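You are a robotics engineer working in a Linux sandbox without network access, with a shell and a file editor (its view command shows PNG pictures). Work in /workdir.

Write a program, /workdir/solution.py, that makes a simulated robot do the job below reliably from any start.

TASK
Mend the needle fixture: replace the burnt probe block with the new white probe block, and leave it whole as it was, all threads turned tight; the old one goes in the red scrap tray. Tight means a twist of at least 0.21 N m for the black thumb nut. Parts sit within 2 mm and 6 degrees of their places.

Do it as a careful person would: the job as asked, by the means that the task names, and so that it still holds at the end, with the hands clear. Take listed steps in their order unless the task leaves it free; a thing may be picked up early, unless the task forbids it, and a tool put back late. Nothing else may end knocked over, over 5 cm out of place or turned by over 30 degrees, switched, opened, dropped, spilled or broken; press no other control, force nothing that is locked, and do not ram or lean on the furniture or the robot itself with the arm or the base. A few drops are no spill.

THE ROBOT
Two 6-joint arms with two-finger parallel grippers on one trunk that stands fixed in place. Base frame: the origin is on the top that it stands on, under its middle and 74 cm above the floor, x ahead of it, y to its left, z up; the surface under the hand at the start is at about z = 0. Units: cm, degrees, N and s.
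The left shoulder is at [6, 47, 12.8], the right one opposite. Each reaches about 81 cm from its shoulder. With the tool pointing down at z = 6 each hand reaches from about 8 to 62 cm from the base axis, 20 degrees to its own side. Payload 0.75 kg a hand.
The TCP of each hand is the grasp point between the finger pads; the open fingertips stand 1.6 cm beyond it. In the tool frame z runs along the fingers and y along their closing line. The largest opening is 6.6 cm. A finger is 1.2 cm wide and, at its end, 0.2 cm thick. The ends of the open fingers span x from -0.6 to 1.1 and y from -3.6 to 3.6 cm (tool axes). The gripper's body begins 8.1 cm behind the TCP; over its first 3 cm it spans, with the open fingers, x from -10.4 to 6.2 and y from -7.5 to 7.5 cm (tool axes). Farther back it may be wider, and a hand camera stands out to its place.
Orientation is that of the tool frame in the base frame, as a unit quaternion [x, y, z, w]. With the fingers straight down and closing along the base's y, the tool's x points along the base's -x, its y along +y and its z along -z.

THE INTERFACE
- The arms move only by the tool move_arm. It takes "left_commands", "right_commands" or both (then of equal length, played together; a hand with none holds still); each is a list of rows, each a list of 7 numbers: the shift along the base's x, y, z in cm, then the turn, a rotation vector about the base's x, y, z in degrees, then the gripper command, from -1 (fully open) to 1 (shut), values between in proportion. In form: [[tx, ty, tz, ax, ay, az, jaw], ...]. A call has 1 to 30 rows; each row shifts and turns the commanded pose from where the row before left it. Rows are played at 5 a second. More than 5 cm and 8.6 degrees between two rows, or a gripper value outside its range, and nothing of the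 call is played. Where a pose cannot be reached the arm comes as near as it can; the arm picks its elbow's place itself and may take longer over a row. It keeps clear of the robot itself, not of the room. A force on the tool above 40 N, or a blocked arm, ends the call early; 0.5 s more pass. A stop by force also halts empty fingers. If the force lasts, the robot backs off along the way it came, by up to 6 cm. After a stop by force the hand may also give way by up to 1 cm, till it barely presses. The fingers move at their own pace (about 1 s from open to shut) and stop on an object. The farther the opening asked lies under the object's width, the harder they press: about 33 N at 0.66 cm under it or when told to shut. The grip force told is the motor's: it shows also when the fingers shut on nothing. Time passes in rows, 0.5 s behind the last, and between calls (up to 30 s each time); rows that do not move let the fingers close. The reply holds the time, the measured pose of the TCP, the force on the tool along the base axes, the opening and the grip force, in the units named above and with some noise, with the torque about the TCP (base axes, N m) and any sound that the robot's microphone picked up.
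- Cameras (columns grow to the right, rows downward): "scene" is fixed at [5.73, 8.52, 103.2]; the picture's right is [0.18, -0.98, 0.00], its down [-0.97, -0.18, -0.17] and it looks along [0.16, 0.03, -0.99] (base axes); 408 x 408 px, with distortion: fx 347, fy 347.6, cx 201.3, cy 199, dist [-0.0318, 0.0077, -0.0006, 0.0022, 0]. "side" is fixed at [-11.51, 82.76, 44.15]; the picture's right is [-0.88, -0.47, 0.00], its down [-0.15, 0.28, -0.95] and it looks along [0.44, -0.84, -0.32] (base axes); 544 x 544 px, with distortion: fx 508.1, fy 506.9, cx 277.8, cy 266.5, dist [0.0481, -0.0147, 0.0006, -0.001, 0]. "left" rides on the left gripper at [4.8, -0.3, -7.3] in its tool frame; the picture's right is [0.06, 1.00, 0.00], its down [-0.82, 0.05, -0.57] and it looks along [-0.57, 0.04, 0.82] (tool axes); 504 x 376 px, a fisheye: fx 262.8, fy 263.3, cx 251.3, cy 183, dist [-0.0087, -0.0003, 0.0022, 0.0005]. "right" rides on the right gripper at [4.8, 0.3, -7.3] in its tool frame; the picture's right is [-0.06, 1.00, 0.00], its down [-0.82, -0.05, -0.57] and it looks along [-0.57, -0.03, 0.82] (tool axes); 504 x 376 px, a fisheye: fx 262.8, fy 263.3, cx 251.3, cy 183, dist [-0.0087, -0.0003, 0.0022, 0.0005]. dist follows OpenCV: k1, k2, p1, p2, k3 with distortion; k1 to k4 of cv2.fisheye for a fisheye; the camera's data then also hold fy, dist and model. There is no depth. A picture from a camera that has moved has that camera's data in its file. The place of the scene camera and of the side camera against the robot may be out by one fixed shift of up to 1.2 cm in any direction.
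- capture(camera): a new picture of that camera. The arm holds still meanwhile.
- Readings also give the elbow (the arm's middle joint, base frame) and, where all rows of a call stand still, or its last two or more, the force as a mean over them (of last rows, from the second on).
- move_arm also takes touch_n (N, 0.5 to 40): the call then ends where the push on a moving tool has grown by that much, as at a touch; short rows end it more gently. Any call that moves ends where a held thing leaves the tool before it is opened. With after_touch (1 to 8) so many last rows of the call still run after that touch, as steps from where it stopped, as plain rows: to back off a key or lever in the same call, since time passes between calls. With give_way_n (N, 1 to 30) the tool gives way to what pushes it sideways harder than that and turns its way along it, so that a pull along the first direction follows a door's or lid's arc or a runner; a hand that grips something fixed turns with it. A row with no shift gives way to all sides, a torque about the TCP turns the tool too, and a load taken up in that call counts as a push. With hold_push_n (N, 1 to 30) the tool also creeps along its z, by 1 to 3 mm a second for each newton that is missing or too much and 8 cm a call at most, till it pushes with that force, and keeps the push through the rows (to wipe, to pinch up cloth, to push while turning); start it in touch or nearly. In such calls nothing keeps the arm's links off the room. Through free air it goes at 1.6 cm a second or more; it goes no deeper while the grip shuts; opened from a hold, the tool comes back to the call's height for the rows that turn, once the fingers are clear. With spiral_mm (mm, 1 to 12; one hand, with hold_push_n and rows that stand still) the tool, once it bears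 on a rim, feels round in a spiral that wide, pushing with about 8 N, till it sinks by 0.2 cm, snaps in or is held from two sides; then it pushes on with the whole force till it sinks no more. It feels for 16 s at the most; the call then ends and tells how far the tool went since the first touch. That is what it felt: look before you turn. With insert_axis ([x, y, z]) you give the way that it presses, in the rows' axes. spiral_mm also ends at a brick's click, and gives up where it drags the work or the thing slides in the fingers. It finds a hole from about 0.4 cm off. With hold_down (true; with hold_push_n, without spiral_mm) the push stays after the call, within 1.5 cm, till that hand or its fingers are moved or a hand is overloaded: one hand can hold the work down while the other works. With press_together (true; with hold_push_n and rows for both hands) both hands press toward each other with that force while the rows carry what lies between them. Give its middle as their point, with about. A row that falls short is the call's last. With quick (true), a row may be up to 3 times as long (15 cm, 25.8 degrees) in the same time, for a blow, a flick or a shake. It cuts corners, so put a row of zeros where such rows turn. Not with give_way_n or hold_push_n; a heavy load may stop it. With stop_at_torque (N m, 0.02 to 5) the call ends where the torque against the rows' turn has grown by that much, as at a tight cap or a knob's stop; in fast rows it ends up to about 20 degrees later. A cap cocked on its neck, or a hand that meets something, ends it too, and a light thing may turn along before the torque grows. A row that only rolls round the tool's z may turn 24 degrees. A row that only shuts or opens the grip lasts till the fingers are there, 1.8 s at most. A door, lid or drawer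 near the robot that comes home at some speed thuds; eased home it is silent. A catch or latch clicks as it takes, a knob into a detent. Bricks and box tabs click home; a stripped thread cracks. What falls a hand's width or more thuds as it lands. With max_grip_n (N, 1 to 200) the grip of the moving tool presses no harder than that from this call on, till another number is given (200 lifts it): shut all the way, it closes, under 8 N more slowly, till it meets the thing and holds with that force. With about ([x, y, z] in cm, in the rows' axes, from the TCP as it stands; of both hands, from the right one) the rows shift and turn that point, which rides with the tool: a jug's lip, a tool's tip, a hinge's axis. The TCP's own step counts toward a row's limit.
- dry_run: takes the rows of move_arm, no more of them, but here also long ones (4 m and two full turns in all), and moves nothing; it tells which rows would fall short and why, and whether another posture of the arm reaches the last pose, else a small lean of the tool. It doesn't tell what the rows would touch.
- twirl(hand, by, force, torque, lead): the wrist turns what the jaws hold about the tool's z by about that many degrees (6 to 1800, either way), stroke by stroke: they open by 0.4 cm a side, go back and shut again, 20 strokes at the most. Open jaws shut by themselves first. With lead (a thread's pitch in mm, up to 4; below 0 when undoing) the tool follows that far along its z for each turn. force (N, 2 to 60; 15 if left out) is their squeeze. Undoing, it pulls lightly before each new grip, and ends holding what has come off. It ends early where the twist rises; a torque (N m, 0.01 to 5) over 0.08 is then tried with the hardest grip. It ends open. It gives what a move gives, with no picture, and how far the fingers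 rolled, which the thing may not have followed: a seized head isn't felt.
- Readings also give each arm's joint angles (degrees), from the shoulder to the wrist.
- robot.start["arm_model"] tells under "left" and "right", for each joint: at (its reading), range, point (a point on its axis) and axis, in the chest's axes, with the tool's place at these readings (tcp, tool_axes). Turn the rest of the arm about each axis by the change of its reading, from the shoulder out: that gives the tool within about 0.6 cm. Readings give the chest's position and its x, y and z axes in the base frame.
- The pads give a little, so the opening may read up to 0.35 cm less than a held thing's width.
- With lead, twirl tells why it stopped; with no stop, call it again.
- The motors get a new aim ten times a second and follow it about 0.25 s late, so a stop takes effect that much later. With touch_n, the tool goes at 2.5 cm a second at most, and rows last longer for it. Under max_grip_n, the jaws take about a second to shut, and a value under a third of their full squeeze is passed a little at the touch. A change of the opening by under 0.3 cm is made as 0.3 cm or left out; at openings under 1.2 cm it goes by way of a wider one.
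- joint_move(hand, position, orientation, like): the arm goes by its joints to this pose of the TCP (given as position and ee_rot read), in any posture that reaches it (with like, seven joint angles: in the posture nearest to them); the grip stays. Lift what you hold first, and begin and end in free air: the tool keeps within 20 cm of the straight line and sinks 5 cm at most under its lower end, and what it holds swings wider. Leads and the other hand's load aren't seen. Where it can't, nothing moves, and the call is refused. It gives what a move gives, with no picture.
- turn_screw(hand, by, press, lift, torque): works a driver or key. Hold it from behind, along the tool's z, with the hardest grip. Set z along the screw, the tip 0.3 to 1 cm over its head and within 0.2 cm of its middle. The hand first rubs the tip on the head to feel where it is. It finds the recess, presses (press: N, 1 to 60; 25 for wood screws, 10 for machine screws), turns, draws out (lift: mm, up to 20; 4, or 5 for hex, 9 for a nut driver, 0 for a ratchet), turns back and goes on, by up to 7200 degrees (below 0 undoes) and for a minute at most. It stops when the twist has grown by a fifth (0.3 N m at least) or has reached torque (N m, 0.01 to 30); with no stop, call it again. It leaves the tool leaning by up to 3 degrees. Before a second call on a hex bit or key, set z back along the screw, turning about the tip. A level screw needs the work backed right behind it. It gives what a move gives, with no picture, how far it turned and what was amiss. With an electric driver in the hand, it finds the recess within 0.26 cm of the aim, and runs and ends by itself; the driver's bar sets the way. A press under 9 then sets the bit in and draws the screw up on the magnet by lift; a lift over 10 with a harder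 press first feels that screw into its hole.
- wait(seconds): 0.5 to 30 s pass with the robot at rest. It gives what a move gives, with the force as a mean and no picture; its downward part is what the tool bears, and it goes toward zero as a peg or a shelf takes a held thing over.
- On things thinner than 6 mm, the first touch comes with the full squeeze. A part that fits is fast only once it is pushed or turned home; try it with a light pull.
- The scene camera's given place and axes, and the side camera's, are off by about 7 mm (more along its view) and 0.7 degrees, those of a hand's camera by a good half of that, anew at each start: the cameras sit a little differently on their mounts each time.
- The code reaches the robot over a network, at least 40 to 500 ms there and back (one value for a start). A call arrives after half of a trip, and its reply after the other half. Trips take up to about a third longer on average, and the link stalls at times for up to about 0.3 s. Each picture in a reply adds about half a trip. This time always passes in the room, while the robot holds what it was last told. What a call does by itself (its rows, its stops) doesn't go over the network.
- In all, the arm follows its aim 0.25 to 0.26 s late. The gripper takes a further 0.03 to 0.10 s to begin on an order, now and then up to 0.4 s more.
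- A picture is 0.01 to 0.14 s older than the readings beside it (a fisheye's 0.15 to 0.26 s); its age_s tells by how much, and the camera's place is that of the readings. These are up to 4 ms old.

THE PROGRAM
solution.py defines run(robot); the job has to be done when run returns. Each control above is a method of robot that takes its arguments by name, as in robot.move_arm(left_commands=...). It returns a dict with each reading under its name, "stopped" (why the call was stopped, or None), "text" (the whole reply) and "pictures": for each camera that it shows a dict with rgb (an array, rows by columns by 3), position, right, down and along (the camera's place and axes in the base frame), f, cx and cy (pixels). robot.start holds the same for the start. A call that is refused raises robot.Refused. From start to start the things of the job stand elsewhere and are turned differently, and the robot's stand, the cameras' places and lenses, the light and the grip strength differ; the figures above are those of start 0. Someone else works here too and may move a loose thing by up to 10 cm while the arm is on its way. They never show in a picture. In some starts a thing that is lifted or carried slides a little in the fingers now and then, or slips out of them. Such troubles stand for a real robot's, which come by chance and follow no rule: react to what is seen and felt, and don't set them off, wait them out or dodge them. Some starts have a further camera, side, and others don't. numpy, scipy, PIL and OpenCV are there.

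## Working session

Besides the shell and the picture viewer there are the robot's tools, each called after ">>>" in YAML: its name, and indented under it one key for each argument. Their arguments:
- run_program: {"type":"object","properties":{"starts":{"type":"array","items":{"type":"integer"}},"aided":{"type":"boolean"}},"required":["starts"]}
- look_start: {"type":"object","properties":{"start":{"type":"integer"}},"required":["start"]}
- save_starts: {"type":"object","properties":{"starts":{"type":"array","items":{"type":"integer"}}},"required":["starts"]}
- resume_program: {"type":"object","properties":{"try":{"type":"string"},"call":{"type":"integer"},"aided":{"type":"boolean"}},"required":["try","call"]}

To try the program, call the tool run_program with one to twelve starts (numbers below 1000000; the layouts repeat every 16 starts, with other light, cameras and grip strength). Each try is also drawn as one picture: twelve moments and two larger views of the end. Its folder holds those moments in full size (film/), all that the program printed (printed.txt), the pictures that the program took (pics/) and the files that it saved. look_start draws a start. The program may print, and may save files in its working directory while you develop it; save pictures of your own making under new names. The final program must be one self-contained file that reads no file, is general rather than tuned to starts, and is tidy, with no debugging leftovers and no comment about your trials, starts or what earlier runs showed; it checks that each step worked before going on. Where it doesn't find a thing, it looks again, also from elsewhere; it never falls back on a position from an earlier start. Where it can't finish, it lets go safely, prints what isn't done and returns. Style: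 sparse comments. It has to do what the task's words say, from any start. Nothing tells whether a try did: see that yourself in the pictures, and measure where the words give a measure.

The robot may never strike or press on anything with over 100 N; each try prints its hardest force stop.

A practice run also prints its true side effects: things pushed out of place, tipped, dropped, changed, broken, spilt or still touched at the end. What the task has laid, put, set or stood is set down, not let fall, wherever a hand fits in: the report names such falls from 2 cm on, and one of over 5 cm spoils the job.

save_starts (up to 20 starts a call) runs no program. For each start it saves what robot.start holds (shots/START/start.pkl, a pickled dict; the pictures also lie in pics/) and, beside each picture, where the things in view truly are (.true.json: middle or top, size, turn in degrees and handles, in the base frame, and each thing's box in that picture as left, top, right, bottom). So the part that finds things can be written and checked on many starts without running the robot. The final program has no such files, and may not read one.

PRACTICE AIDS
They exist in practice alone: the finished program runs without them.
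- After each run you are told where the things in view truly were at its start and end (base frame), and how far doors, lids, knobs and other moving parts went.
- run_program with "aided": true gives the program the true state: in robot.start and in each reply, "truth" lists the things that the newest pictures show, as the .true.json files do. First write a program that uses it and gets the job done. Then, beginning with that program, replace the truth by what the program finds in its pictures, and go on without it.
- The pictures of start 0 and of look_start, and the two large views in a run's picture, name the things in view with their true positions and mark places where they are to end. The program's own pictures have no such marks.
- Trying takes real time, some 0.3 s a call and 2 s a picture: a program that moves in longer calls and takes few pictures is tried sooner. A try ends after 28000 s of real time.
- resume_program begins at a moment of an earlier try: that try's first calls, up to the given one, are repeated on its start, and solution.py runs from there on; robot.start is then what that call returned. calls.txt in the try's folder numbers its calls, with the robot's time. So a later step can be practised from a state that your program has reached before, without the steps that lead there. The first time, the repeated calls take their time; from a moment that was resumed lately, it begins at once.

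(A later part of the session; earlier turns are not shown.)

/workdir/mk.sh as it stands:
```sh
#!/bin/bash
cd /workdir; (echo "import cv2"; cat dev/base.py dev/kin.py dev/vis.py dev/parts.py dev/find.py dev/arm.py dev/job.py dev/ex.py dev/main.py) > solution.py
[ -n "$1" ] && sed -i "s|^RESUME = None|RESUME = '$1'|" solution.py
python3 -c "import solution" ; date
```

>>> run_program:
  starts: [2,0]
  aided: true

```text
start 2: the program crashed; ended at 349 s after 195 calls; force stops 0; side effects: none; picture: runs/015_start2/film.png
truly, at the start (base frame, cm): needle fixture middle [31.6, 3.8, 3.5], turned -90.0 degrees; blue probe block middle [31.3, 8.8, 3.9], turned -90.0 degrees; white probe block middle [24.2, -23.4, 2.1], turned 140.0 degrees; yellow probe block middle [31.3, -1.2, 3.9], turned -90.0 degrees; green guide plate middle [31.3, 3.8, 4.3], turned -90.0 degrees; black thumb nut middle [31.3, 12.6, 6.4], turned -90.0 degrees; black thumb nut middle [31.3, -5.0, 6.4], turned -90.0 degrees; burnt probe block middle [31.3, 3.8, 3.9], turned -90.0 degrees; red scrap tray top [13.7, -6.3, 0.4], turned -112.0 degrees; fixture leaflet middle [55.7, -12.8, 13.3], turned -106.0 degrees; red scrap tray middle [13.7, -6.3, 1.4], turned -112.0 degrees
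truly, at the end (base frame, cm): needle fixture middle [31.6, 3.8, 3.5], turned -90.0 degrees; blue probe block middle [31.3, 8.8, 3.9], turned -90.0 degrees; white probe block middle [9.2, 9.2, 2.1], turned -144.0 degrees; yellow probe block middle [31.3, -1.1, 3.9], turned -90.0 degrees; green guide plate middle [16.3, 16.0, 1.3], turned -90.0 degrees; black thumb nut middle [27.6, 25.3, 0.8], turned -36.0 degrees; black thumb nut middle [9.3, -21.1, 0.8], turned -64.0 degrees; burnt probe block middle [13.5, -6.4, 2.5], turned -23.0 degrees; red scrap tray top [13.7, -6.3, 0.4], turned -112.0 degrees; red scrap tray middle [13.7, -6.3, 1.4], turned -112.0 degrees; fixture leaflet middle [55.7, -12.8, 13.3], turned -106.0 degrees
3 [ 0.01  0.   -0.02 -0.25  0.3  -0.12]
[139 267] touch 3 -0.06 [ 0.4  0.6 -0.9]
[142 270] loose guide plate 0.74 210 0.91 [ 16.83  15.93  -0.09 -90.08   0.19]
MARK 4 call 142
[142 270] ===== scrap the burnt block
[145 275] see 230 0.97 [ 0.06  0.04  0.   -0.19  0.27  0.  ] [ 31.97   3.77  -0.   -90.62   0.31] [0.02 0.01 0.02]
[147 277] see 195 0.97 [-0.03 -0.03 -0.01 -0.15  0.2   0.02] [ 31.97   3.77   0.01 -90.63   0.23] [0.01 0.01 0.01]
[150 280] see 191 0.98 [ 0.   -0.03 -0.01 -0.09  0.31 -0.1 ] [ 31.96   3.78   0.01 -90.53   0.3 ] [0.02 0.01 0.01]
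[153 284] lift 0.26 [ 2.1 -3.2 -4.7]
[154 286] lift 1.68 [-0.4  0.7 -2.8]
[155 287] lift 2.60 [ 0.2  0.3 -2. ]
[156 287] held 78 1.00 [-0.15 -0.01  0.02 -0.05 -1.68  0.1 ]
[158 291] held 78 1.00 [-0.14  0.    0.01 -0.09 -1.49  0.11]
[158 291] tray [14.28 -6.48  0.   66.    0.  ] 0.65
[160 293] held 78 1.00 [-0.14  0.    0.01 -0.14 -1.62  0.1 ]
[160 293] tray [14.28 -6.48  0.   66.    0.  ] 0.57
[162 297] touch 3 -0.15 [-0.1  0.6  1.6]
MARK 5 call 164
[164 300] ===== fit the white block
[168 309] loose white block 0.56 110 1.00 [ 24.02 -23.52  -0.08 140.23   0.55]
[170 311] loose white block 0.64 117 1.00 [ 24.03 -23.55  -0.02 140.21   0.62]
[172 314] loose white block 0.50 110 0.95 [ 23.96 -23.45  -0.   140.37   1.41]
[174 315] loose white block 0.41 115 1.00 [ 23.96 -23.43  -0.02 140.07   1.46]
[177 318] held 78 1.00 [ 0.13 -0.   -0.03  0.01  1.27 -0.09]
[177 318] spot white block 18.12 [   9.      9.      0.   -144.47    0.  ]
[179 324] held 77 1.00 [ 0.11  0.01 -0.04  0.    1.13 -0.07]
[181 327] touch 3 0.07 [0.7 5.7 8.6]
[184 330] loose white block 0.36 116 1.00 [   9.15    9.22    0.01 -144.72    0.24]
[188 341] loose white block 0.39 116 1.00 [   9.7     8.98   -0.13 -144.89    0.82]
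[192 346] loose white block 0.26 116 1.00 [   9.79    9.01   -0.13 -144.78    0.34]
Traceback (most recent call last):
  File "solution.py", line 1477, in run
    step(*args)
    ~~~~^^^^^^^
  File "solution.py", line 1381, in fit_new
    self.take(part, arm)
    ~~~~~~~~~^^^^^^^^^^^
  File "solution.py", line 1159, in take
    self.pick(part)
    ~~~~~~~~~^^^^^^
  File "solution.py", line 1135, in pick
    raise Snag(f'the {part.name} is not where it was')
<run_path>.Snag: the white block is not where it was

start 0: the program crashed; ended at 181 s after 92 calls; force stops 0; side effects: none; picture: runs/015_start0/film.png
truly, at the start (base frame, cm): needle fixture middle [28.0, 20.5, 3.5], turned -90.0 degrees; blue probe block middle [27.7, 25.5, 3.9], turned -90.0 degrees; white probe block middle [20.7, 0.4, 2.1], turned -17.0 degrees; yellow probe block middle [27.7, 15.5, 3.9], turned -90.0 degrees; green guide plate middle [27.7, 20.5, 4.3], turned -90.0 degrees; black thumb nut middle [27.7, 29.3, 6.4], turned -90.0 degrees; black thumb nut middle [27.7, 11.7, 6.4], turned -90.0 degrees; burnt probe block middle [27.7, 20.5, 3.9], turned -90.0 degrees; red scrap tray top [21.9, -22.4, 0.4], turned -136.0 degrees; fixture leaflet middle [51.0, 3.0, 13.3], turned -94.0 degrees; red scrap tray middle [21.9, -22.4, 1.4], turned -136.0 degrees; needle bin middle [58.5, 57.0, 3.0], turned -90.0 degrees
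truly, at the end (base frame, cm): needle fixture middle [27.8, 20.4, 3.5], turned -91.0 degrees; blue probe block middle [27.6, 25.4, 3.9], turned -91.0 degrees; white probe block middle [20.7, 0.4, 2.1], turned -17.0 degrees; yellow probe block middle [27.4, 15.4, 3.9], turned -91.0 degrees; green guide plate middle [27.6, 20.4, 4.3], turned -91.0 degrees; black thumb nut middle [12.0, 23.1, 0.8], turned 6.0 degrees; black thumb nut middle [27.4, 11.6, 6.7], turned 144.0 degrees; burnt probe block middle [27.5, 20.4, 3.9], turned -91.0 degrees; red scrap tray top [21.9, -22.4, 0.4], turned -136.0 degrees; fixture leaflet middle [51.0, 3.0, 13.3], turned -94.0 degrees; red scrap tray middle [21.9, -22.4, 1.4], turned -136.0 degrees
]
[49 101] seated 60 0.88 [0.01 0.02 0.6 ]
[53 106] centre [ 0.15  0.05 -0.25  0.07  0.23  0.11]
[54 110] turned False [-3.8  1.5  6.8] -0.01 2.81 159.33
[56 114] see 255 0.87 [-0.   -0.01 -0.01  0.09 -0.03  0.  ] [ 27.62  20.44   0.02 -89.92   0.09] [0.01 0.02 0.02]
[56 114] seated 64 0.94 [-0.    0.    0.69]
[58 117] centre [ 0.01 -0.06 -0.19  0.08  0.24  0.1 ]
[59 121] turned False [0.  2.1 9. ] -0.01 2.87 159.72
[60 123] lift 0.93 [-0.2  0.  -3. ]
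[61 124] lift 1.88 [ 0.6 -1.6 -1.2]
[62 124] held 52 0.98 [ 0.01  0.01 -0.27 -0.66  1.02  0.  ]
[62 124] spot thumb nut 2.19 [ 12.    23.     0.   -60.18   0.  ]
[65 135] held 51 0.96 [ 0.01  0.01 -0.28 -0.94  1.42  0.  ]
[67 138] touch 3 -0.03 [ 0.5  0.9 -0.3]
[70 141] loose thumb nut 0.90 65 0.96 [12.07 22.95  0.06  0.    0.52]
MARK 2 call 70
[70 141] ===== undo a nut
[73 145] see 267 0.93 [-0.04  0.02 -0.02 -0.09 -0.17 -0.  ] [ 27.8   20.37   0.02 -89.81   0.18] [0.02 0.01 0.03]
[75 147] see 210 0.86 [-0.01 -0.04  0.01  0.06 -0.11 -0.06] [ 27.81  20.39  -0.01 -89.76   0.12] [0.02 0.02 0.03]
[76 147] see 210 0.86 [-0.01 -0.02 -0.05  0.08 -0.16 -0.04] [ 27.82  20.37   0.03 -89.75   0.16] [0.02 0.02 0.03]
[76 147] seated 61 0.90 [-0.01  0.01  0.04]
[78 150] centre [ 0.04 -0.02 -0.09  0.18 -0.06  0.09]
[79 154] turned False [-0.6 -1.8  9.7] 0.03 2.84 158.79
[81 158] see 154 0.83 [-0.03 -0.02  0.02  0.18 -0.26  0.  ] [ 28.18  20.4   -0.04 -92.19   0.3 ] [0.03 0.02 0.03]
[81 158] seated 50 0.74 [-0.01  0.01  0.1 ]
[84 162] centre [-0.02 -0.    0.08 -0.16  0.02  0.36]
[85 166] turned False [ 0.7 -0.7 10.4] -0.02 2.90 158.63
[87 170] see 137 0.75 [ 0.11 -0.02 -0.05  0.19  0.91 -0.  ] [ 28.01  20.32   0.02 -90.95   0.87] [0.03 0.02 0.02]
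[87 170] seated 47 0.69 [-0.06  0.07  0.15]
[89 173] centre [-0.02  0.05 -0.09 -0.03  0.04  0.31]
[90 177] turned False [-0.4  1.7 -1.6] -0.03 2.81 159.14
[92 181] see 165 0.81 [ 0.27 -0.04 -0.17  0.25  1.93 -0.  ] [ 27.97  20.25   0.11 -92.62   1.83] [0.03 0.02 0.03]
[92 181] seated 30 0.44 [-0.09  0.06  0.02]
Traceback (most recent call last):
  File "solution.py", line 1477, in run
    step(*args)
    ~~~~^^^^^^^
  File "solution.py", line 1235, in unscrew
    raise Snag('the nut is not to be seen on its stud')
<run_path>.Snag: the nut is not to be seen on its stud
```

```bash
cd /workdir; wc -l dev/{base,kin,vis,parts,find,arm,job,ex,main}.py; head -120 runs/015_start2/printed.txt | cut -c1-170; head -40 runs/015_start0/printed.txt | cut -c1-170; ls runs/015_start0/pics | tail -3
```

```text
   32 dev/base.py
   84 dev/kin.py
  234 dev/vis.py
   87 dev/parts.py
  117 dev/find.py
  206 dev/arm.py
  677 dev/job.py
   16 dev/ex.py
   27 dev/main.py
 1480 total
[0 0] ===== find the parts
[0 0] calibrate 193 0.99
[0 0] calibrate 193 0.99
[5 16] see 448 1.00 [ 0.23  0.15 -0.05 -0.58  0.9   0.  ] [ 31.1    3.89   0.   -91.75   0.04] [0.02 0.01 0.02]
[7 18] see 605 0.95 [-0.2   0.17  0.01 -0.15 -0.11 -0.02] [ 31.19   3.82   0.01 -90.45   0.09] [0.01 0.01 0.02]
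[10 26] see 510 0.99 [ 0.92  0.96  0.46 -3.48  3.32  0.1 ] [ 31.82   3.68   0.06 -90.7    0.13] [0.01 0.01 0.02]
[12 30] see 415 0.92 [ 0.11 -0.04  0.01 -0.13  0.03 -0.42] [ 31.78   3.77  -0.01 -90.03   0.09] [0.02 0.02 0.02]
[12 30] survey [ 31.78   3.77  -0.01 -90.03   0.09] [14.03 -6.48  0.   66.    0.  ] [ 25.   -24.25   0.     0.     0.  ] [-0.47 -0.23  0.  ]
MARK 1 call 12
[12 30] ===== undo a nut
[15 37] see 325 0.91 [-0.08  0.07 -0.09  0.03  0.03 -0.03] [ 31.81   3.66   0.07 -90.57   0.03] [0.01 0.02 0.02]
[17 39] see 292 0.93 [-0.06 -0.01 -0.03 -0.01  0.04 -0.11] [ 31.83   3.72   0.02 -90.56   0.04] [0.01 0.01 0.02]
[18 39] see 292 0.93 [-0.05 -0.   -0.04 -0.04  0.02 -0.08] [ 31.82   3.72   0.03 -90.62   0.04] [0.01 0.01 0.02]
[18 39] seated 64 0.94 [0.01 0.01 0.05]
[20 42] centre [-0.1  -0.01 -0.06  0.03  0.19  0.08]
[21 46] turned False [-0.9  0.3  9.9] -0.05 2.91 159.40
[23 50] see 218 0.84 [ 0.01 -0.03 -0.05  0.22  0.05 -0.  ] [ 31.61   3.71   0.07 -91.94   0.19] [0.02 0.02 0.02]
[23 50] seated 48 0.71 [0.01 0.02 0.15]
[26 54] centre [-0.03 -0.08  0.04 -0.32 -0.33  0.07]
[27 58] turned False [-1.6  3.6  4.3] -0.02 2.82 159.20
[29 62] see 253 0.91 [ 0.01 -0.02 -0.05  0.15  0.08 -0.  ] [ 31.52   3.73   0.06 -92.73   0.15] [0.01 0.02 0.02]
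[29 62] seated 54 0.79 [0.01 0.01 0.26]
[30 64] centre [-0.05 -0.04 -0.09  0.15  0.12 -0.38]
[31 68] turned False [-0.5 -1.6 -2.4] -0.04 2.85 158.87
[33 71] see 259 0.89 [ 0.   -0.02 -0.02  0.13  0.02 -0.  ] [ 31.59   3.72   0.03 -92.05   0.12] [0.02 0.02 0.02]
[33 71] seated 57 0.84 [0.01 0.02 0.37]
[37 76] centre [ 0.04  0.01 -0.24  0.21  0.26  0.13]
[38 81] turned False [-2.5  5.  -0.8] -0.03 2.88 158.68
[40 85] see 257 0.91 [ 0.01 -0.01 -0.04  0.06  0.05 -0.  ] [ 31.55   3.74   0.04 -92.56   0.07] [0.01 0.02 0.02]
[40 85] seated 66 0.97 [0.   0.01 0.47]
[42 87] centre [-0.06  0.    0.02 -0.09  0.07 -0.15]
[43 92] turned False [-4.   4.1 12.5] -0.09 2.82 158.46
[45 95] see 225 0.88 [-0.01 -0.02 -0.    0.15 -0.05  0.  ] [ 31.44   3.7    0.02 -93.01   0.14] [0.01 0.02 0.02]
[45 95] seated 64 0.94 [-0.    0.    0.59]
[48 99] centre [ 0.03 -0.09  0.17 -0.17 -0.24 -0.14]
[49 103] turned False [ 4.7 -6.9 -3.1] -0.02 2.88 158.51
[51 107] see 248 0.91 [-0.01  0.01 -0.   -0.04 -0.04 -0.  ] [ 31.59   3.73  -0.   -92.29   0.05] [0.01 0.02 0.02]
[51 107] seated 68 1.00 [-0.    0.    0.69]
[52 109] centre [-0.05  0.07  0.17 -0.26 -0.11  0.  ]
[53 113] turned False [-2.4  3.   1.1] 0.01 2.88 158.46
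[54 114] lift 0.69 [ 0.  0. -3.]
[55 116] lift 1.76 [ 0.3 -1.1 -2.1]
[56 116] held 54 0.98 [-0.02 -0.01  0.14 -0.42  1.28 -0.  ]
[56 116] spot thumb nut 1.58 [  28.     25.      0.   -107.51    0.  ]
[58 119] held 55 1.00 [-0.01 -0.    0.14 -0.55  1.97  0.  ]
[60 122] touch 3 0.11 [-0.8  0.   3.5]
[63 125] loose thumb nut 0.98 66 0.97 [28.08 25.08  0.12  0.    0.84]
MARK 2 call 63
[63 125] ===== undo a nut
[67 134] see 207 1.00 [-0.04  0.05  0.02 -0.22 -0.17 -0.  ] [ 31.22   3.97   0.01 -90.62   0.19] [0.02 0.02 0.05]
[69 136] see 188 1.00 [ 0.04  0.06  0.13 -0.22 -0.17 -0.18] [ 31.16   3.91  -0.08 -90.38   0.21] [0.03 0.02 0.04]
[70 136] see 184 0.99 [-0.02 -0.04 -0.17 -0.39  0.09 -0.18] [ 31.2    3.97   0.19 -90.26   0.32] [0.03 0.02 0.04]
[70 136] seated 65 0.96 [-0.01 -0.01 -0.01]
[71 138] centre [ 0.01  0.04  0.02 -0.36  0.07 -0.01]
[72 142] turned False [-1.5 -1.9  2. ] -0.01 2.82 -159.51
[74 146] see 141 0.94 [-0.04  0.05  0.05 -0.42 -0.32 -0.  ] [ 31.31   3.86   0.01 -91.09   0.45] [0.03 0.02 0.04]
[74 146] seated 50 0.74 [-0.03 -0.03  0.12]
[77 150] centre [ 0.05 -0.05  0.   -0.    0.08  0.  ]
[78 154] turned False [-0.3  0.2 -0.1] -0.04 2.91 -159.42
[80 158] see 150 0.94 [-0.05  0.04  0.   -0.31 -0.38 -0.  ] [ 31.29   3.84   0.04 -91.25   0.42] [0.03 0.02 0.04]
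[80 158] seated 63 0.93 [-0.04 -0.03  0.22]
[82 160] centre [-0.03 -0.05  0.17 -0.12  0.11  0.09]
[83 165] turned False [-4.1 -5.9  5.6] 0.00 2.82 -158.89
[85 169] see 148 0.95 [-0.04  0.03 -0.   -0.25 -0.31 -0.  ] [ 31.28   3.81   0.03 -90.89   0.35] [0.03 0.02 0.04]
[85 169] seated 60 0.88 [-0.05 -0.03  0.34]
[87 172] centre [-0.01 -0.02 -0.07 -0.15  0.07  0.09]
[88 176] turned False [ 0.4  0.1 -0.2] -0.04 2.88 -159.09
[90 180] see 154 0.95 [-0.04  0.05  0.02 -0.32 -0.3  -0.  ] [ 31.24   3.82   0.02 -90.71   0.39] [0.03 0.02 0.04]
[90 180] seated 62 0.91 [-0.03 -0.04  0.45]
[91 181] centre [ 0.04  0.01  0.11  0.12 -0.16 -0.25]
[92 185] turned False [ 2.   2.5 -0.3] -0.06 2.82 -159.19
[94 189] see 154 0.95 [-0.04  0.02 -0.01 -0.16 -0.29 -0.  ] [ 31.34   3.78   0.03 -91.6    0.29] [0.03 0.02 0.04]
[94 189] seated 65 0.96 [-0.03 -0.04  0.55]
[94 189] centre [ 0.04  0.06  0.17  0.43 -0.21  0.  ]
[95 194] turned False [-0.3 -1.7 -3.2] -0.09 2.85 -159.51
[97 198] see 157 0.95 [-0.03  0.02  0.01 -0.1  -0.18 -0.  ] [ 31.27   3.79   0.   -90.77   0.19] [0.03 0.02 0.04]
[97 198] seated 61 0.90 [-0.05 -0.04  0.67]
[100 202] centre [ 0.07 -0.03  0.08  0.27 -0.05  0.  ]
[101 206] turned False [-2.8 -2.5  5.6] 0.01 2.91 -159.48
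[103 210] see 151 0.95 [-0.04  0.01  0.02 -0.07 -0.28 -0.  ] [ 31.35   3.74  -0.01 -91.56   0.27] [0.03 0.02 0.04]
[103 210] seated 59 0.87 [-0.03 -0.04  0.77]
[107 216] centre [-0.04 -0.12 -0.18 -0.22 -0.03 -0.16]
[108 220] turned False [-1.7  0.  -2. ] 0.00 2.82 -159.49
[109 221] lift 0.99 [-1.  -0.7 -2.7]
[110 223] lift 1.58 [ 1.4  1.3 -2.8]
[111 223] held 46 0.88 [ 0.17 -0.17 -0.15 -0.62 -0.4  -0.  ]
[111 223] spot thumb nut 2.74 [  9.  -21.    0.  -91.7   0. ]
[113 227] held 52 1.00 [ 0.16 -0.17 -0.19 -1.34 -1.01 -0.  ]
[115 230] touch 3 0.09 [0.7 0.5 2.6]
[118 233] loose thumb nut 0.97 64 0.94 [  9.14 -20.95   0.04  -0.     0.82]
MARK 3 call 118
[118 233] ===== lift the plate off
[122 245] see 408 0.99 [-0.05  0.05  0.   -0.21 -0.24 -0.  ] [ 31.95   3.74  -0.   -90.67   0.29] [0.02 0.01 0.02]
[124 247] see 371 0.98 [ 0.03 -0.02  0.01 -0.17 -0.11 -0.09] [ 31.95   3.73  -0.01 -90.57   0.19] [0.01 0.01 0.01]
[126 248] see 366 0.98 [ 0.03 -0.03 -0.   -0.15 -0.09  0.01] [ 31.95   3.74   0.   -90.62   0.17] [0.01 0.01 0.01]
[129 253] lift 0.41 [ 1.4 -3.3 -5.8]
[130 254] lift 1.17 [ 2.6 -2.4 -5.2]
[131 256] lift 2.44 [ 1.2 -0.9 -5.1]
[132 257] lift 3.60 [ 3.3 -1.7 -4. ]
[133 258] lift 4.38 [ 0.  -0.6 -4.4]
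[134 260] lift 5.50 [ 0.8  0.6 -5.3]
[135 260] held 195 0.92 [ 0.    0.   -0.03 -0.2   0.25 -0.11]
[135 260] spot guide plate 1.92 [ 17.    16.     0.   -90.43   0.  ]
[137 264] held 198 0.93 [ 0.01  0.   -0.02 -0.25  0.3  -0.12]
[139 267] touch 3 -0.06 [ 0.4  0.6 -0.9]
[142 270] loose guide plate 0.74 210 0.91 [ 16.83  15.93  -0.09 -90.08   0.19]
MARK 4 call 142
[142 270] ===== scrap the burnt block
[145 275] see 230 0.97 [ 0.06  0.04  0.   -0.19  0.27  0.  ] [ 31.97   3.77  -0.   -90.62   0.31] [0.02 0.01 0.02]
[147 277] see 195 0.97 [-0.03 -0.03 -0.01 -0.15  0.2   0.02] [ 31.97   3.77   0.01 -90.63   0.23] [0.01 0.01 0.01]
[150 280] see 191 0.98 [ 0.   -0.03 -0.01 -0.09  0.31 -0.1 ] [ 31.96   3.78   0.01 -90.53   0.3 ] [0.02 0.01 0.01]
[153 284] lift 0.26 [ 2.1 -3.2 -4.7]
[154 286] lift 1.68 [-0.4  0.7 -2.8]
[155 287] lift 2.60 [ 0.2  0.3 -2. ]
[156 287] held 78 1.00 [-0.15 -0.01  0.02 -0.05 -1.68  0.1 ]
[158 291] held 78 1.00 [-0.14  0.    0.01 -0.09 -1.49  0.11]
[158 291] tray [14.28 -6.48  0.   66.    0.  ] 0.65
[160 293] held 78 1.00 [-0.14  0.    0.01 -0.14 -1.62  0.1 ]
[160 293] tray [14.28 -6.48  0.   66.    0.  ] 0.57
[162 297] touch 3 -0.15 [-0.1  0.6  1.6]
[0 0] ===== find the parts
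[0 0] calibrate 177 0.91
[0 0] calibrate 191 0.98
[5 16] see 623 0.93 [-0.49  0.48 -0.53 -1.93 -1.96 -0.03] [ 27.77  20.23   0.05 -91.05   0.05] [0.03 0.02 0.03]
[7 19] see 469 0.87 [-0.01 -0.05  0.07 -0.42 -0.04 -0.28] [ 27.73  20.25   0.01 -90.91   0.22] [0.02 0.01 0.02]
[10 27] see 524 0.95 [ 0.74  0.38  0.11 -1.39  2.75  0.03] [ 27.69  20.29   0.02 -89.04   0.1 ] [0.01 0.01 0.02]
[12 30] see 414 0.93 [ 0.03 -0.04 -0.01  0.09  0.26 -0.41] [ 27.67  20.41   0.03 -88.71   0.15] [0.02 0.02 0.02]
[12 30] survey [ 27.67  20.41   0.03 -88.71   0.15] [ 22.17 -22.59   0.    42.     0.  ] [20.75  0.25  0.    0.    0.  ] [-1.08 -0.84  0.  ]
MARK 1 call 12
[12 30] ===== undo a nut
[15 37] see 377 0.94 [-0.16  0.08  0.    0.24 -0.17  0.03] [ 27.66  20.34   0.02 -89.52   0.2 ] [0.01 0.01 0.02]
[17 39] see 311 0.91 [-0.09  0.02  0.02  0.1  -0.18 -0.05] [ 27.65  20.41  -0.01 -89.63   0.16] [0.01 0.01 0.02]
[18 39] see 308 0.91 [-0.07  0.01 -0.    0.05 -0.19 -0.04] [ 27.64  20.43   0.01 -89.71   0.16] [0.01 0.01 0.02]
[18 39] seated 63 0.93 [-0.    0.01  0.03]
[21 43] centre [-0.01  0.07 -0.14  0.02  0.14  0.14]
[22 48] turned False [-1.   1.2 10.6] 0.01 2.84 159.11
[24 51] see 239 0.98 [-0.02 -0.03 -0.    0.25 -0.14  0.  ] [ 27.45  20.41   0.03 -90.93   0.24] [0.01 0.02 0.02]
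[24 51] seated 51 0.75 [0.   0.   0.12]
[28 56] centre [ 0.12 -0.05 -0.11  0.01 -0.    0.33]
[29 61] turned False [-0.7  0.   1.5] 0.02 2.84 159.34
[31 65] see 251 0.99 [ 0.   -0.01 -0.    0.09  0.   -0.  ] [ 27.61  20.46   0.01 -89.87   0.08] [0.01 0.02 0.02]
[31 65] seated 51 0.75 [-0.    0.01  0.23]
[33 68] centre [-0.1  -0.02 -0.14  0.3   0.31 -0.01]
[34 72] turned False [-4.7  2.1 16. ] -0.05 2.90 158.94
[36 76] see 233 1.00 [ 0.   -0.01 -0.01  0.11  0.   -0.  ] [ 27.39  20.42   0.02 -91.24   0.09] [0.01 0.02 0.02]
[36 76] seated 55 0.85 [-0.01 -0.    0.35]
[40 81] centre [ 0.08 -0.08 -0.04 -0.09 -0.08 -0.01]
[41 85] turned False [-2.8  2.4  6.1] 0.02 2.81 159.45
[43 89] see 279 0.97 [-0.   -0.01  0.    0.11 -0.03  0.  ] [ 27.41  20.46   0.01 -91.44   0.1 ] [0.01 0.02 0.02]
[43 89] seated 59 0.87 [-0.    0.01  0.46]
[46 93] centre [-0.05 -0.03 -0.18  0.33  0.44  0.34]
[47 97] turned False [-0.8  2.1 10.3] 0.00 2.90 158.95
[49 101] see 269 0.98 [-0.01 -0.02 -0.02  0.12 -0.05  0.  ] [ 27.36  20.43   0.03 -91.65   0.12] [0.01 0.02 0.02]
[49 101] seated 60 0.88 [0.01 0.02 0.6 ]
[53 106] centre [ 0.15  0.05 -0.25  0.07  0.23  0.11]
[54 110] turned False [-3.8  1.5  6.8] -0.01 2.81 159.33
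[56 114] see 255 0.87 [-0.   -0.01 -0.01  0.09 -0.03  0.  ] [ 27.62  20.44   0.02 -89.92   0.09] [0.01 0.02 0.02]
[56 114] seated 64 0.94 [-0.    0.    0.69]
[58 117] centre [ 0.01 -0.06 -0.19  0.08  0.24  0.1 ]
[59 121] turned False [0.  2.1 9. ] -0.01 2.87 159.72
110_left.png
116_left.json
116_left.png
```

View /workdir/runs/015_start2/film.png

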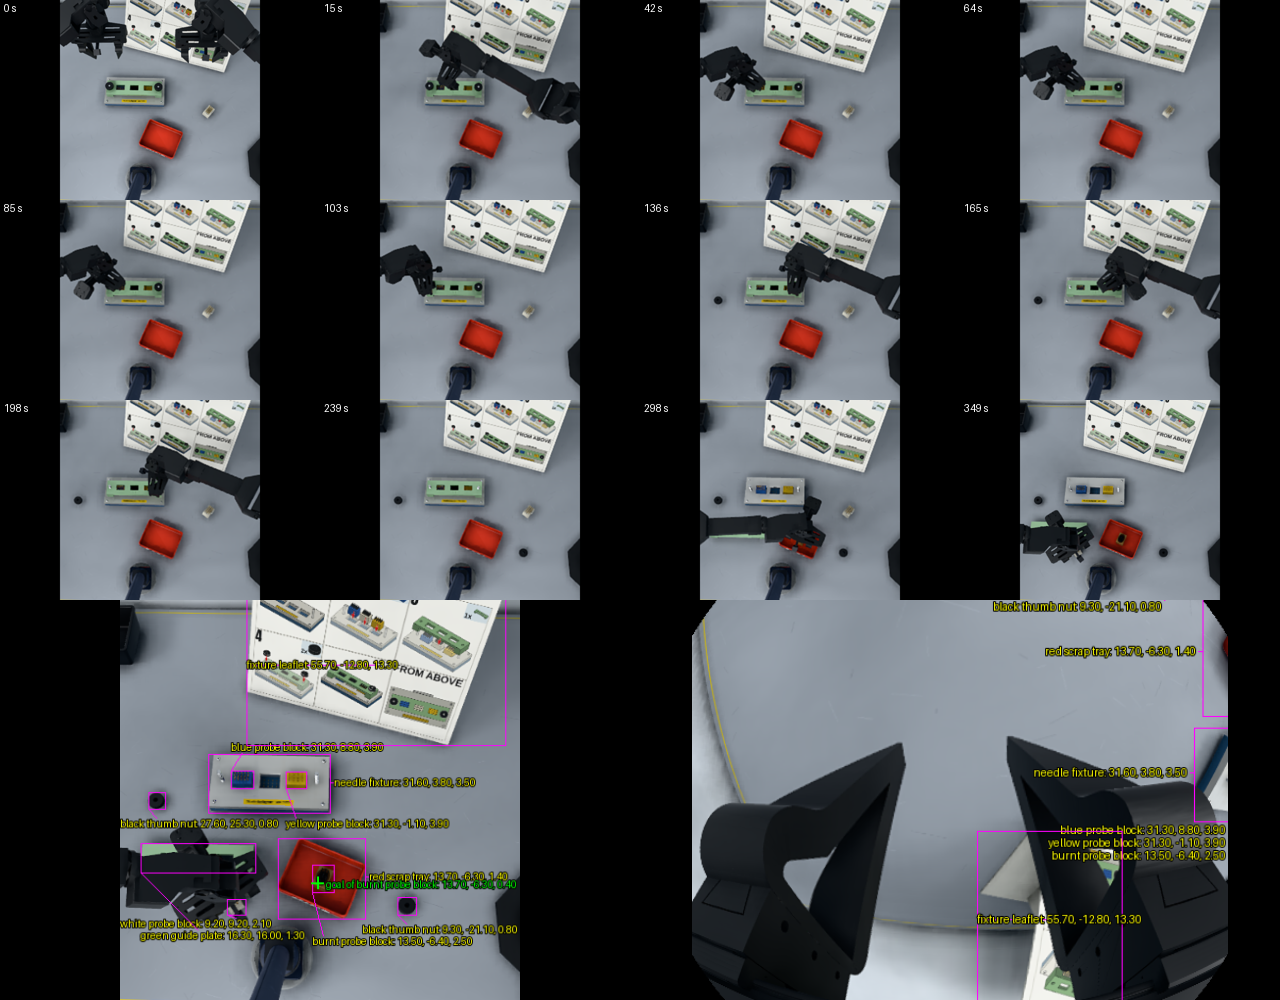

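```bash
cd /workdir/dev; wc -l *.py; cat mk.sh; cat base.py kin.py vis.py
```

```text
    17 an1.py
   206 arm.py
    32 base.py
    57 dbg.py
    27 dims2.py
    29 e1.py
    61 e10.py
    58 e2.py
    41 e3.py
    28 e4.py
    48 e5.py
    24 e6.py
    31 e7.py
    28 e8.py
    64 e9.py
    16 ex.py
   117 find.py
    25 fing.py
    71 fing2.py
    44 fixba.py
   677 job.py
    84 kin.py
    27 main.py
    11 off.py
    87 parts.py
    21 t.py
   234 vis.py
  2165 total
import pickle, time
import numpy as np
from scipy.spatial.transform import Rotation as Rot

class Log:
    def __init__(s, robot):
        s.r = robot; s.start = robot.start; s.Refused = robot.Refused; s.log = [('start', {}, robot.start)]; s.last = robot.start
    def __getattr__(s, name):
        def f(**k):
            try:
                out = getattr(s.r, name)(**k)
            except s.Refused as e:
                print('REFUSED', name, e); raise
            s.log.append((name, k, out))
            if 'left_position' in out: s.last = out
            return out
        return f
    def save(s):
        pickle.dump(s.log, open('log.pkl', 'wb'))

    def mark(s, name, state):
        import copyreg, io
        f = io.BytesIO(); p = pickle.Pickler(f); p.persistent_id = lambda o: 'link' if o is s else (o.__name__ if isinstance(o, (type, type(thing))) and globals().get(o.__name__) is o else None)
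        p.dump(state); open(f'mark_{name}.pkl', 'wb').write(f.getvalue())
        print('MARK', name, 'call', s.before + len(s.log) - 1)
    def restore(s, path):
        u = pickle.Unpickler(open(path, 'rb')); u.persistent_load = lambda i: s if i == 'link' else globals()[i]
        return u.load()
    before = 0

def thing(o, name):
    return [t for t in o['truth'] if t['name'] == name and 'centre' in t]
def pose_of(R, p):
    T = np.eye(4)
    T[:3, :3], T[:3, 3] = R, p
    return T

def inv(T):
    return pose_of(T[:3, :3].T, -T[:3, :3].T @ T[:3, 3])

def rot(v):
    return cv2.Rodrigues(np.asarray(v, float))[0]

def rotvec(R):
    return Rot.from_matrix(R).as_rotvec()

def apply(T, P):
    return np.asarray(P, float) @ T[:3, :3].T + T[:3, 3]

def gap(A, B):
    return np.r_[A[:3, 3] - B[:3, 3], rotvec(A[:3, :3] @ B[:3, :3].T)]

def flat(x, y, z, yaw):
    return pose_of(rot([0, 0, yaw]), [x, y, z])

def downward(p, yaw):
    return pose_of(rot([0, 0, yaw]) @ np.diag([-1., 1, -1]), p)

def yaw_of(T):
    return np.arctan2(T[1, 0], T[0, 0])

def heading(T):
    return np.arctan2(-T[0, 1], T[1, 1])

def wrap(a):
    return (a + np.pi) % (2 * np.pi) - np.pi

def lean(T):
    return np.degrees(np.arcsin(min(1, np.hypot(*T[:2, 2]))))

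def level(T):
    return flat(*T[:2, 3], 0, yaw_of(T))

def raised(T, by):
    return flat(0, 0, by, 0) @ T

class Chain:
    def __init__(self, start, hand):
        m = start['arm_model'][hand]
        keep = [i for i, a in enumerate(m['axis']) if np.any(a)]
        self.keep = keep
        chest = np.array(start['chest position'])
        self.at = np.radians(m['at'])[keep]
        self.range = np.radians(m['range'])[keep]
        self.point = np.array(m['point'])[keep] + chest
        self.axis = np.array(m['axis'])[keep]
        self.axis /= np.linalg.norm(self.axis, axis=1)[:, None]
        self.tool = pose_of(Rot.from_matrix(np.array(m['tool_axes']).T).as_matrix(), np.array(m['tcp']) + chest)

    def frames(self, q):
        T, pts, axes = np.eye(4), [], []
        for p, a, d in zip(self.point, self.axis, q - self.at):
            pts.append(apply(T, p))
            axes.append(T[:3, :3] @ a)
            R = rot(a * d)
            T = T @ pose_of(R, p - R @ p)
        return T @ self.tool, np.array(pts), np.array(axes)

    def forward(self, q):
        return self.frames(q)[0]

    def jacobian(self, q):
        T, pts, axes = self.frames(q)
        return T, np.vstack([np.cross(axes, T[:3, 3] - pts).T, axes.T])

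    def solve(self, T, q):
        q = np.array(q, float)
        for _ in range(40):
            F, J = self.jacobian(q)
            e = gap(T, F)
            if np.abs(e * [1, 1, 1, 30, 30, 30]).max() < 1e-3:
                break
            J, e = J * np.c_[[1, 1, 1, 30, 30, 30]], e * [1, 1, 1, 30, 30, 30]
            d = np.linalg.solve(J.T @ J + 0.05 * np.eye(6), J.T @ e)
            q += d * min(1, 0.4 / np.abs(d).max())
        return q
class View:
    """A picture with its lens."""

    def __init__(self, pic):
        self.rgb = np.asarray(pic['rgb'], np.float32)
        self.soft = cv2.GaussianBlur(self.rgb, (0, 0), 0.6)
        self.f = np.array([pic['f'], pic.get('fy', pic['f'])])
        self.c = np.array([pic['cx'], pic['cy']])
        self.k = np.r_[pic.get('dist', []), np.zeros(5)]
        self.fisheye = pic.get('model') == 'fisheye'
        axes = np.array([pic['right'], pic['down'], pic['along']]).T
        self.given = pose_of(Rot.from_matrix(axes).as_matrix(), pic['position'])
        self.size = np.array(self.rgb.shape[1::-1])

    def project(self, P):
        xy, z, k = P[..., :2], P[..., 2], self.k
        if self.fisheye:
            r = np.maximum(np.linalg.norm(xy, axis=-1), 1e-9)
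            a = np.arctan2(r, z)
            s = a * a
            uv = xy * (a * (1 + s * (k[0] + s * (k[1] + s * (k[2] + s * k[3])))) / r)[..., None]
        else:
            x, y = np.moveaxis(np.clip(xy / np.maximum(z, 1e-3)[..., None], -1.5, 1.5), -1, 0)
            s = x * x + y * y
            g = 1 + s * (k[0] + s * (k[1] + s * k[4]))
            uv = np.stack([x * g + 2 * k[2] * x * y + k[3] * (s + 2 * x * x),
                           y * g + 2 * k[3] * x * y + k[2] * (s + 2 * y * y)], -1)
        return uv * self.f + self.c

    def inside(self, uv, margin=3):
        ok = np.all((uv > margin) & (uv < self.size - 1 - margin), -1)
        if self.fisheye:
            ok &= np.linalg.norm(uv - self.c, axis=-1) < 1.0 * self.f[0]
        return ok

    def sample(self, uv, image=None):
        image = self.soft if image is None else image
        m = uv.reshape(-1, uv.shape[-2], 2).astype(np.float32)
        out = cv2.remap(image, m, None, cv2.INTER_CUBIC, borderMode=cv2.BORDER_REPLICATE)
        return out.reshape(uv.shape[:-1] + image.shape[2:])


# the way the colour changes on stepping onto a face; ANY takes every step
STEPS = np.array([[0, 0, 0], [-1, 2, -1], [1, 1, -2], [-1, 0, 1], [-1, -1, -1], [1, 1, 1], [2, -1, -1]], float)
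STEPS[1:] /= np.linalg.norm(STEPS[1:], axis=1)[:, None]
ANY, GREEN, YELLOW, BLUE, DARK, LIGHT, RED = range(7)
X, Y, Z = np.eye(3)


class Shape:
    """Points on the edges of a part, and the boxes that hide what lies behind it."""

    def __init__(self):
        self.rows, self.boxes = [], []

    def points(self, P, T, inward, face, kind, hidden=None, weight=1.0):
        """`face` must look at the camera and `hidden` away from it for the edge to count."""
        n = len(P)
        cols = [P, T, inward, face, np.zeros(3) if hidden is None else hidden, [kind], [weight]]
        self.rows.append(np.hstack([np.broadcast_to(c, (n, np.shape(c)[-1])) for c in cols]))

    def line(self, a, b, inward, face, kind, hidden=None, weight=1.0, pitch=0.3, trim=0.15):
        a, b = np.array(a, float), np.array(b, float)
        length = np.linalg.norm(b - a)
        s = np.linspace(trim, length - trim, max(2, int(round(length / pitch))))
        self.points(a + s[:, None] * (b - a) / length, (b - a) / length, inward, face, kind, hidden, weight)

    def frame(self, x, y, z, half_x, half_y, kind, hole=False, crease=None, **more):
        for n, t, h, w in ((X, Y, half_x, half_y), (Y, X, half_y, half_x)):
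            for s in (-1, 1):
                mid = np.array([x, y, z]) + s * h * n
                out = -s * n if hole else s * n
                ends = mid - w * t, mid + w * t
                if crease is None:
                    self.line(*ends, -out, Z, kind, **more)
                else:
                    self.line(*ends, -out, Z, kind, hidden=out, **more)
                    self.line(*ends, -out, out - 0.15 * Z, crease, **dict(more, weight=0.5))

    def belt(self, x, y, z, half_x, half_y, inward, kind, slant=0.0, **more):
        for n, t, h, w in ((X, Y, half_x, half_y), (Y, X, half_y, half_x)):
            for s in (-1, 1):
                mid = np.array([x, y, z]) + s * h * n
                self.line(mid - w * t, mid + w * t, inward, s * n - slant * Z, kind, **more)

    def uprights(self, x, y, z0, z1, half_x, half_y, kind, **more):
        for sx in (-1, 1):
            for sy in (-1, 1):
                ends = [[x + sx * half_x, y + sy * half_y, z] for z in (z0, z1)]
                self.line(*ends, -sy * Y, sx * X, kind, hidden=sy * Y, **more)
                self.line(*ends, -sx * X, sy * Y, kind, hidden=sx * X, **more)

    def ring(self, x, y, z, radius, kind, side=0, count=32, weight=1.0):
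        """A level circle: side 1 counts where the wall is seen, -1 where it isn't."""
        a = np.arange(count) * 2 * np.pi / count
        out = np.c_[np.cos(a), np.sin(a), 0 * a]
        self.points([x, y, z] + radius * out, np.cross(Z, out), Z if side > 0 else -out,
                    out if side > 0 else Z, kind, out if side < 0 else None, weight)

    def box(self, x, y, z0, z1, half_x, half_y):
        self.boxes.append((np.array([x - half_x, y - half_y, z0]), np.array([x + half_x, y + half_y, z1])))

    def table(self):
        return np.vstack(self.rows)


def shaded(P, eye, boxes, pad=-0.03):
    """Which points have one of the boxes between them and the eye."""
    out = np.zeros(len(P), bool)
    d = eye - P
    d = np.where(np.abs(d) < 1e-9, 1e-9, d)
    for lo, hi in boxes:
        a, b = (lo - pad - P) / d, (hi + pad - P) / d
        near, far = np.minimum(a, b).max(1), np.maximum(a, b).min(1)
        out |= (far > np.maximum(near, 0)) & (near < 1)
    return out


def seen_edges(view, shape, T, mask=None, others=()):
    """The edge points in sight with the part at T (camera frame): rows, pixels and inward normals."""
    E = shape.table()
    eye = inv(T)[:3, 3]
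    ray = eye - E[:, :3]
    ray /= np.linalg.norm(ray, axis=1)[:, None]
    front = (ray * E[:, 9:12]).sum(1)
    E = E[(front >= 0) & ((ray * E[:, 12:15]).sum(1) <= 0)]
    E = E[~shaded(E[:, :3], eye, shape.boxes)]
    for other, pose in others:
        E = E[~shaded(apply(inv(pose) @ T, E[:, :3]), inv(pose)[:3, 3], other.boxes, 0.12)]
    uv = view.project(apply(T, E[:, :3]))
    ok = view.inside(uv)
    if mask is not None:
        at = np.clip(np.round(uv).astype(int), 0, view.size - 1)
        ok &= mask[at[:, 1], at[:, 0]] == 0
    E, uv = E[ok], uv[ok]
    t = view.project(apply(T, E[:, :3] + 0.01 * E[:, 3:6])) - uv
    n = np.c_[-t[:, 1], t[:, 0]] / np.maximum(np.linalg.norm(t, axis=1), 1e-9)[:, None]
    side = ((view.project(apply(T, E[:, :3] + 0.01 * E[:, 6:9])) - uv) * n).sum(1)
    return E, uv, n * np.where(side < 0, -1, 1)[:, None]


def find_steps(view, E, uv, n, reach):
    """Offset along the normal and strength of the likeliest colour step at each edge point."""
    s = np.arange(-reach - 1, reach + 1.01, 0.5)
    t = np.c_[n[:, 1], -n[:, 0]]
    line = uv[:, None] + s[None, :, None] * n[:, None]
    profile = sum(view.sample(line + k * t[:, None]) for k in (-1.2, 0, 1.2)) / 3
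    slope, s = profile[:, 2:] - profile[:, :-2], s[1:-1]
    kind = E[:, 15].astype(int)
    size = np.linalg.norm(slope, axis=2)
    signed = np.einsum('nsc,nc->ns', slope, STEPS[kind])
    g = np.where(kind[:, None] == ANY, size, signed)
    peak = (g[:, 1:-1] >= g[:, :-2]) & (g[:, 1:-1] > g[:, 2:])
    score = peak * np.sqrt(np.maximum(g[:, 1:-1], 0)) * np.exp(-0.5 * (s[1:-1] / reach) ** 2)
    i, r = score.argmax(1) + 1, np.arange(len(E))
    strength = np.where(score.max(1) > 0, g[r, i], 0)
    j = np.clip(i[:, None] + np.arange(-2, 3), 1, len(s) - 2)
    j = j[r, size[r[:, None], j].argmax(1)]
    crest = (size[r, j] >= size[r, j - 1]) & (size[r, j] >= size[r, j + 1])
    a, b, c = (np.where(crest, size[r, j + k], g[r, i + k]) for k in (-1, 0, 1))
    part = np.clip(0.5 * (a - c) / np.minimum(a - 2 * b + c, -1e-6), -0.5, 0.5)
    return s[np.where(crest, j, i)] + 0.5 * part, strength


def nudge(d, pivot):
    R = rot(d[3:])
    return pose_of(R, d[:3] + pivot - R @ pivot)


def edge_slopes(view, T, P, n, pivot):
    """How far the points move along their normals as the part shifts and turns about the pivot."""
    Q = apply(T, P)
    uv = view.project(Q)
    g = np.stack([((view.project(Q + 1e-3 * a) - uv) * n).sum(1) for a in T[:3, :3].T], 1) / 1e-3
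    return np.c_[g, np.cross(P - pivot, g)]


def fit(view, shape, T0, sigma, mask=None, others=(), reaches=(8, 5, 3, 2, 2), pivot=(0, 0, 0), start=None):
    """Pose of a part in the camera frame, from its edges; sigma says how far it may lie from T0."""
    pivot, prior = np.array(pivot, float), np.diag(1 / np.square(sigma))
    T = T0 if start is None else start
    share, count, H = 0, 0, prior
    for reach in reaches:
        E, uv, n = seen_edges(view, shape, T, mask, others)
        if len(E) < 8:
            return Fit(T, 0, 0, prior)
        offset, strength = find_steps(view, E, uv, n, reach)
        goal = uv + offset[:, None] * n
        trust = E[:, 16] * np.clip((strength - 2) / 6, 0, 1)
        for scale in np.maximum(0.5, reach * np.array([0.6, 0.4, 0.25, 0.2])):
            miss = ((goal - view.project(apply(T, E[:, :3]))) * n).sum(1)
            w = trust / (1 + (miss / scale) ** 2) ** 2 / (2 * scale) ** 2
            J = edge_slopes(view, T, E[:, :3], n, pivot)
            D = inv(T0) @ T
            off = np.r_[apply(D, pivot) - pivot, rotvec(D[:3, :3])]
            H = J.T @ (w[:, None] * J) + prior
            T = T @ nudge(np.linalg.solve(H, J.T @ (w * miss) - prior @ off), pivot)
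        good = (np.abs(miss) < 1) & (strength > 3)
        share, count = E[good, 16].sum() / E[:, 16].sum(), int(good.sum())
    return Fit(T, share, count, H)


class Fit:
    def __init__(self, pose, share, count, info):
        self.pose, self.share, self.count = pose, share, count
        self.spread = np.sqrt(np.diag(np.linalg.inv(info)))


def best_shifts(view, shape, T, mask=None, others=(), reach=30, keep=3):
    """Poses like T, moved across the view to where the part's edges meet colour steps."""
    E, uv, n = seen_edges(view, shape, T, mask, others)
    if len(E) < 8:
        return [T]
    blur = cv2.GaussianBlur(view.rgb, (0, 0), 2.0)
    gx, gy = (cv2.Sobel(blur, cv2.CV_32F, *d) / 8 for d in ((1, 0), (0, 1)))
    E, uv, n = (a[::max(1, len(E) // 200)] for a in (E, uv, n))
    Q = apply(T, E[:, :3])
    depth = np.median(np.linalg.norm(Q, axis=1))
    steps = np.arange(-reach, reach + 1, 2.0) * depth / view.f[0]
    shifts = np.stack(np.meshgrid(steps, steps, [0], indexing='ij'), -1).reshape(-1, 3) @ T[:3, :3].T
    at = view.project(Q[None] + shifts[:, None])
    slope = view.sample(at, gx) * n[:, :1] + view.sample(at, gy) * n[:, 1:]
    kind = E[:, 15].astype(int)
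    g = np.where(kind == ANY, 0.3 * np.linalg.norm(slope, axis=2), (slope * STEPS[kind]).sum(2))
    score = (np.tanh(g / 4) * view.inside(at)).sum(1).reshape(len(steps), -1).astype(np.float32)
    tops = np.flatnonzero(score == cv2.dilate(score, np.ones((5, 5))))
    tops = tops[np.argsort(-score.ravel()[tops])][:keep]
    return [pose_of(T[:3, :3], T[:3, 3] + shifts[i]) for i in tops]


def locate(view, shape, T0, sigma, mask=None, others=(), reach=30, pivot=(0, 0, 0)):
    starts = best_shifts(view, shape, T0, mask, others, reach)
    fits = [fit(view, shape, T0, sigma, mask, others, pivot=pivot, start=s) for s in starts + [T0]]
    return max(fits, key=lambda f: f.count * f.share)cat: mk.sh: No such file or directory
```

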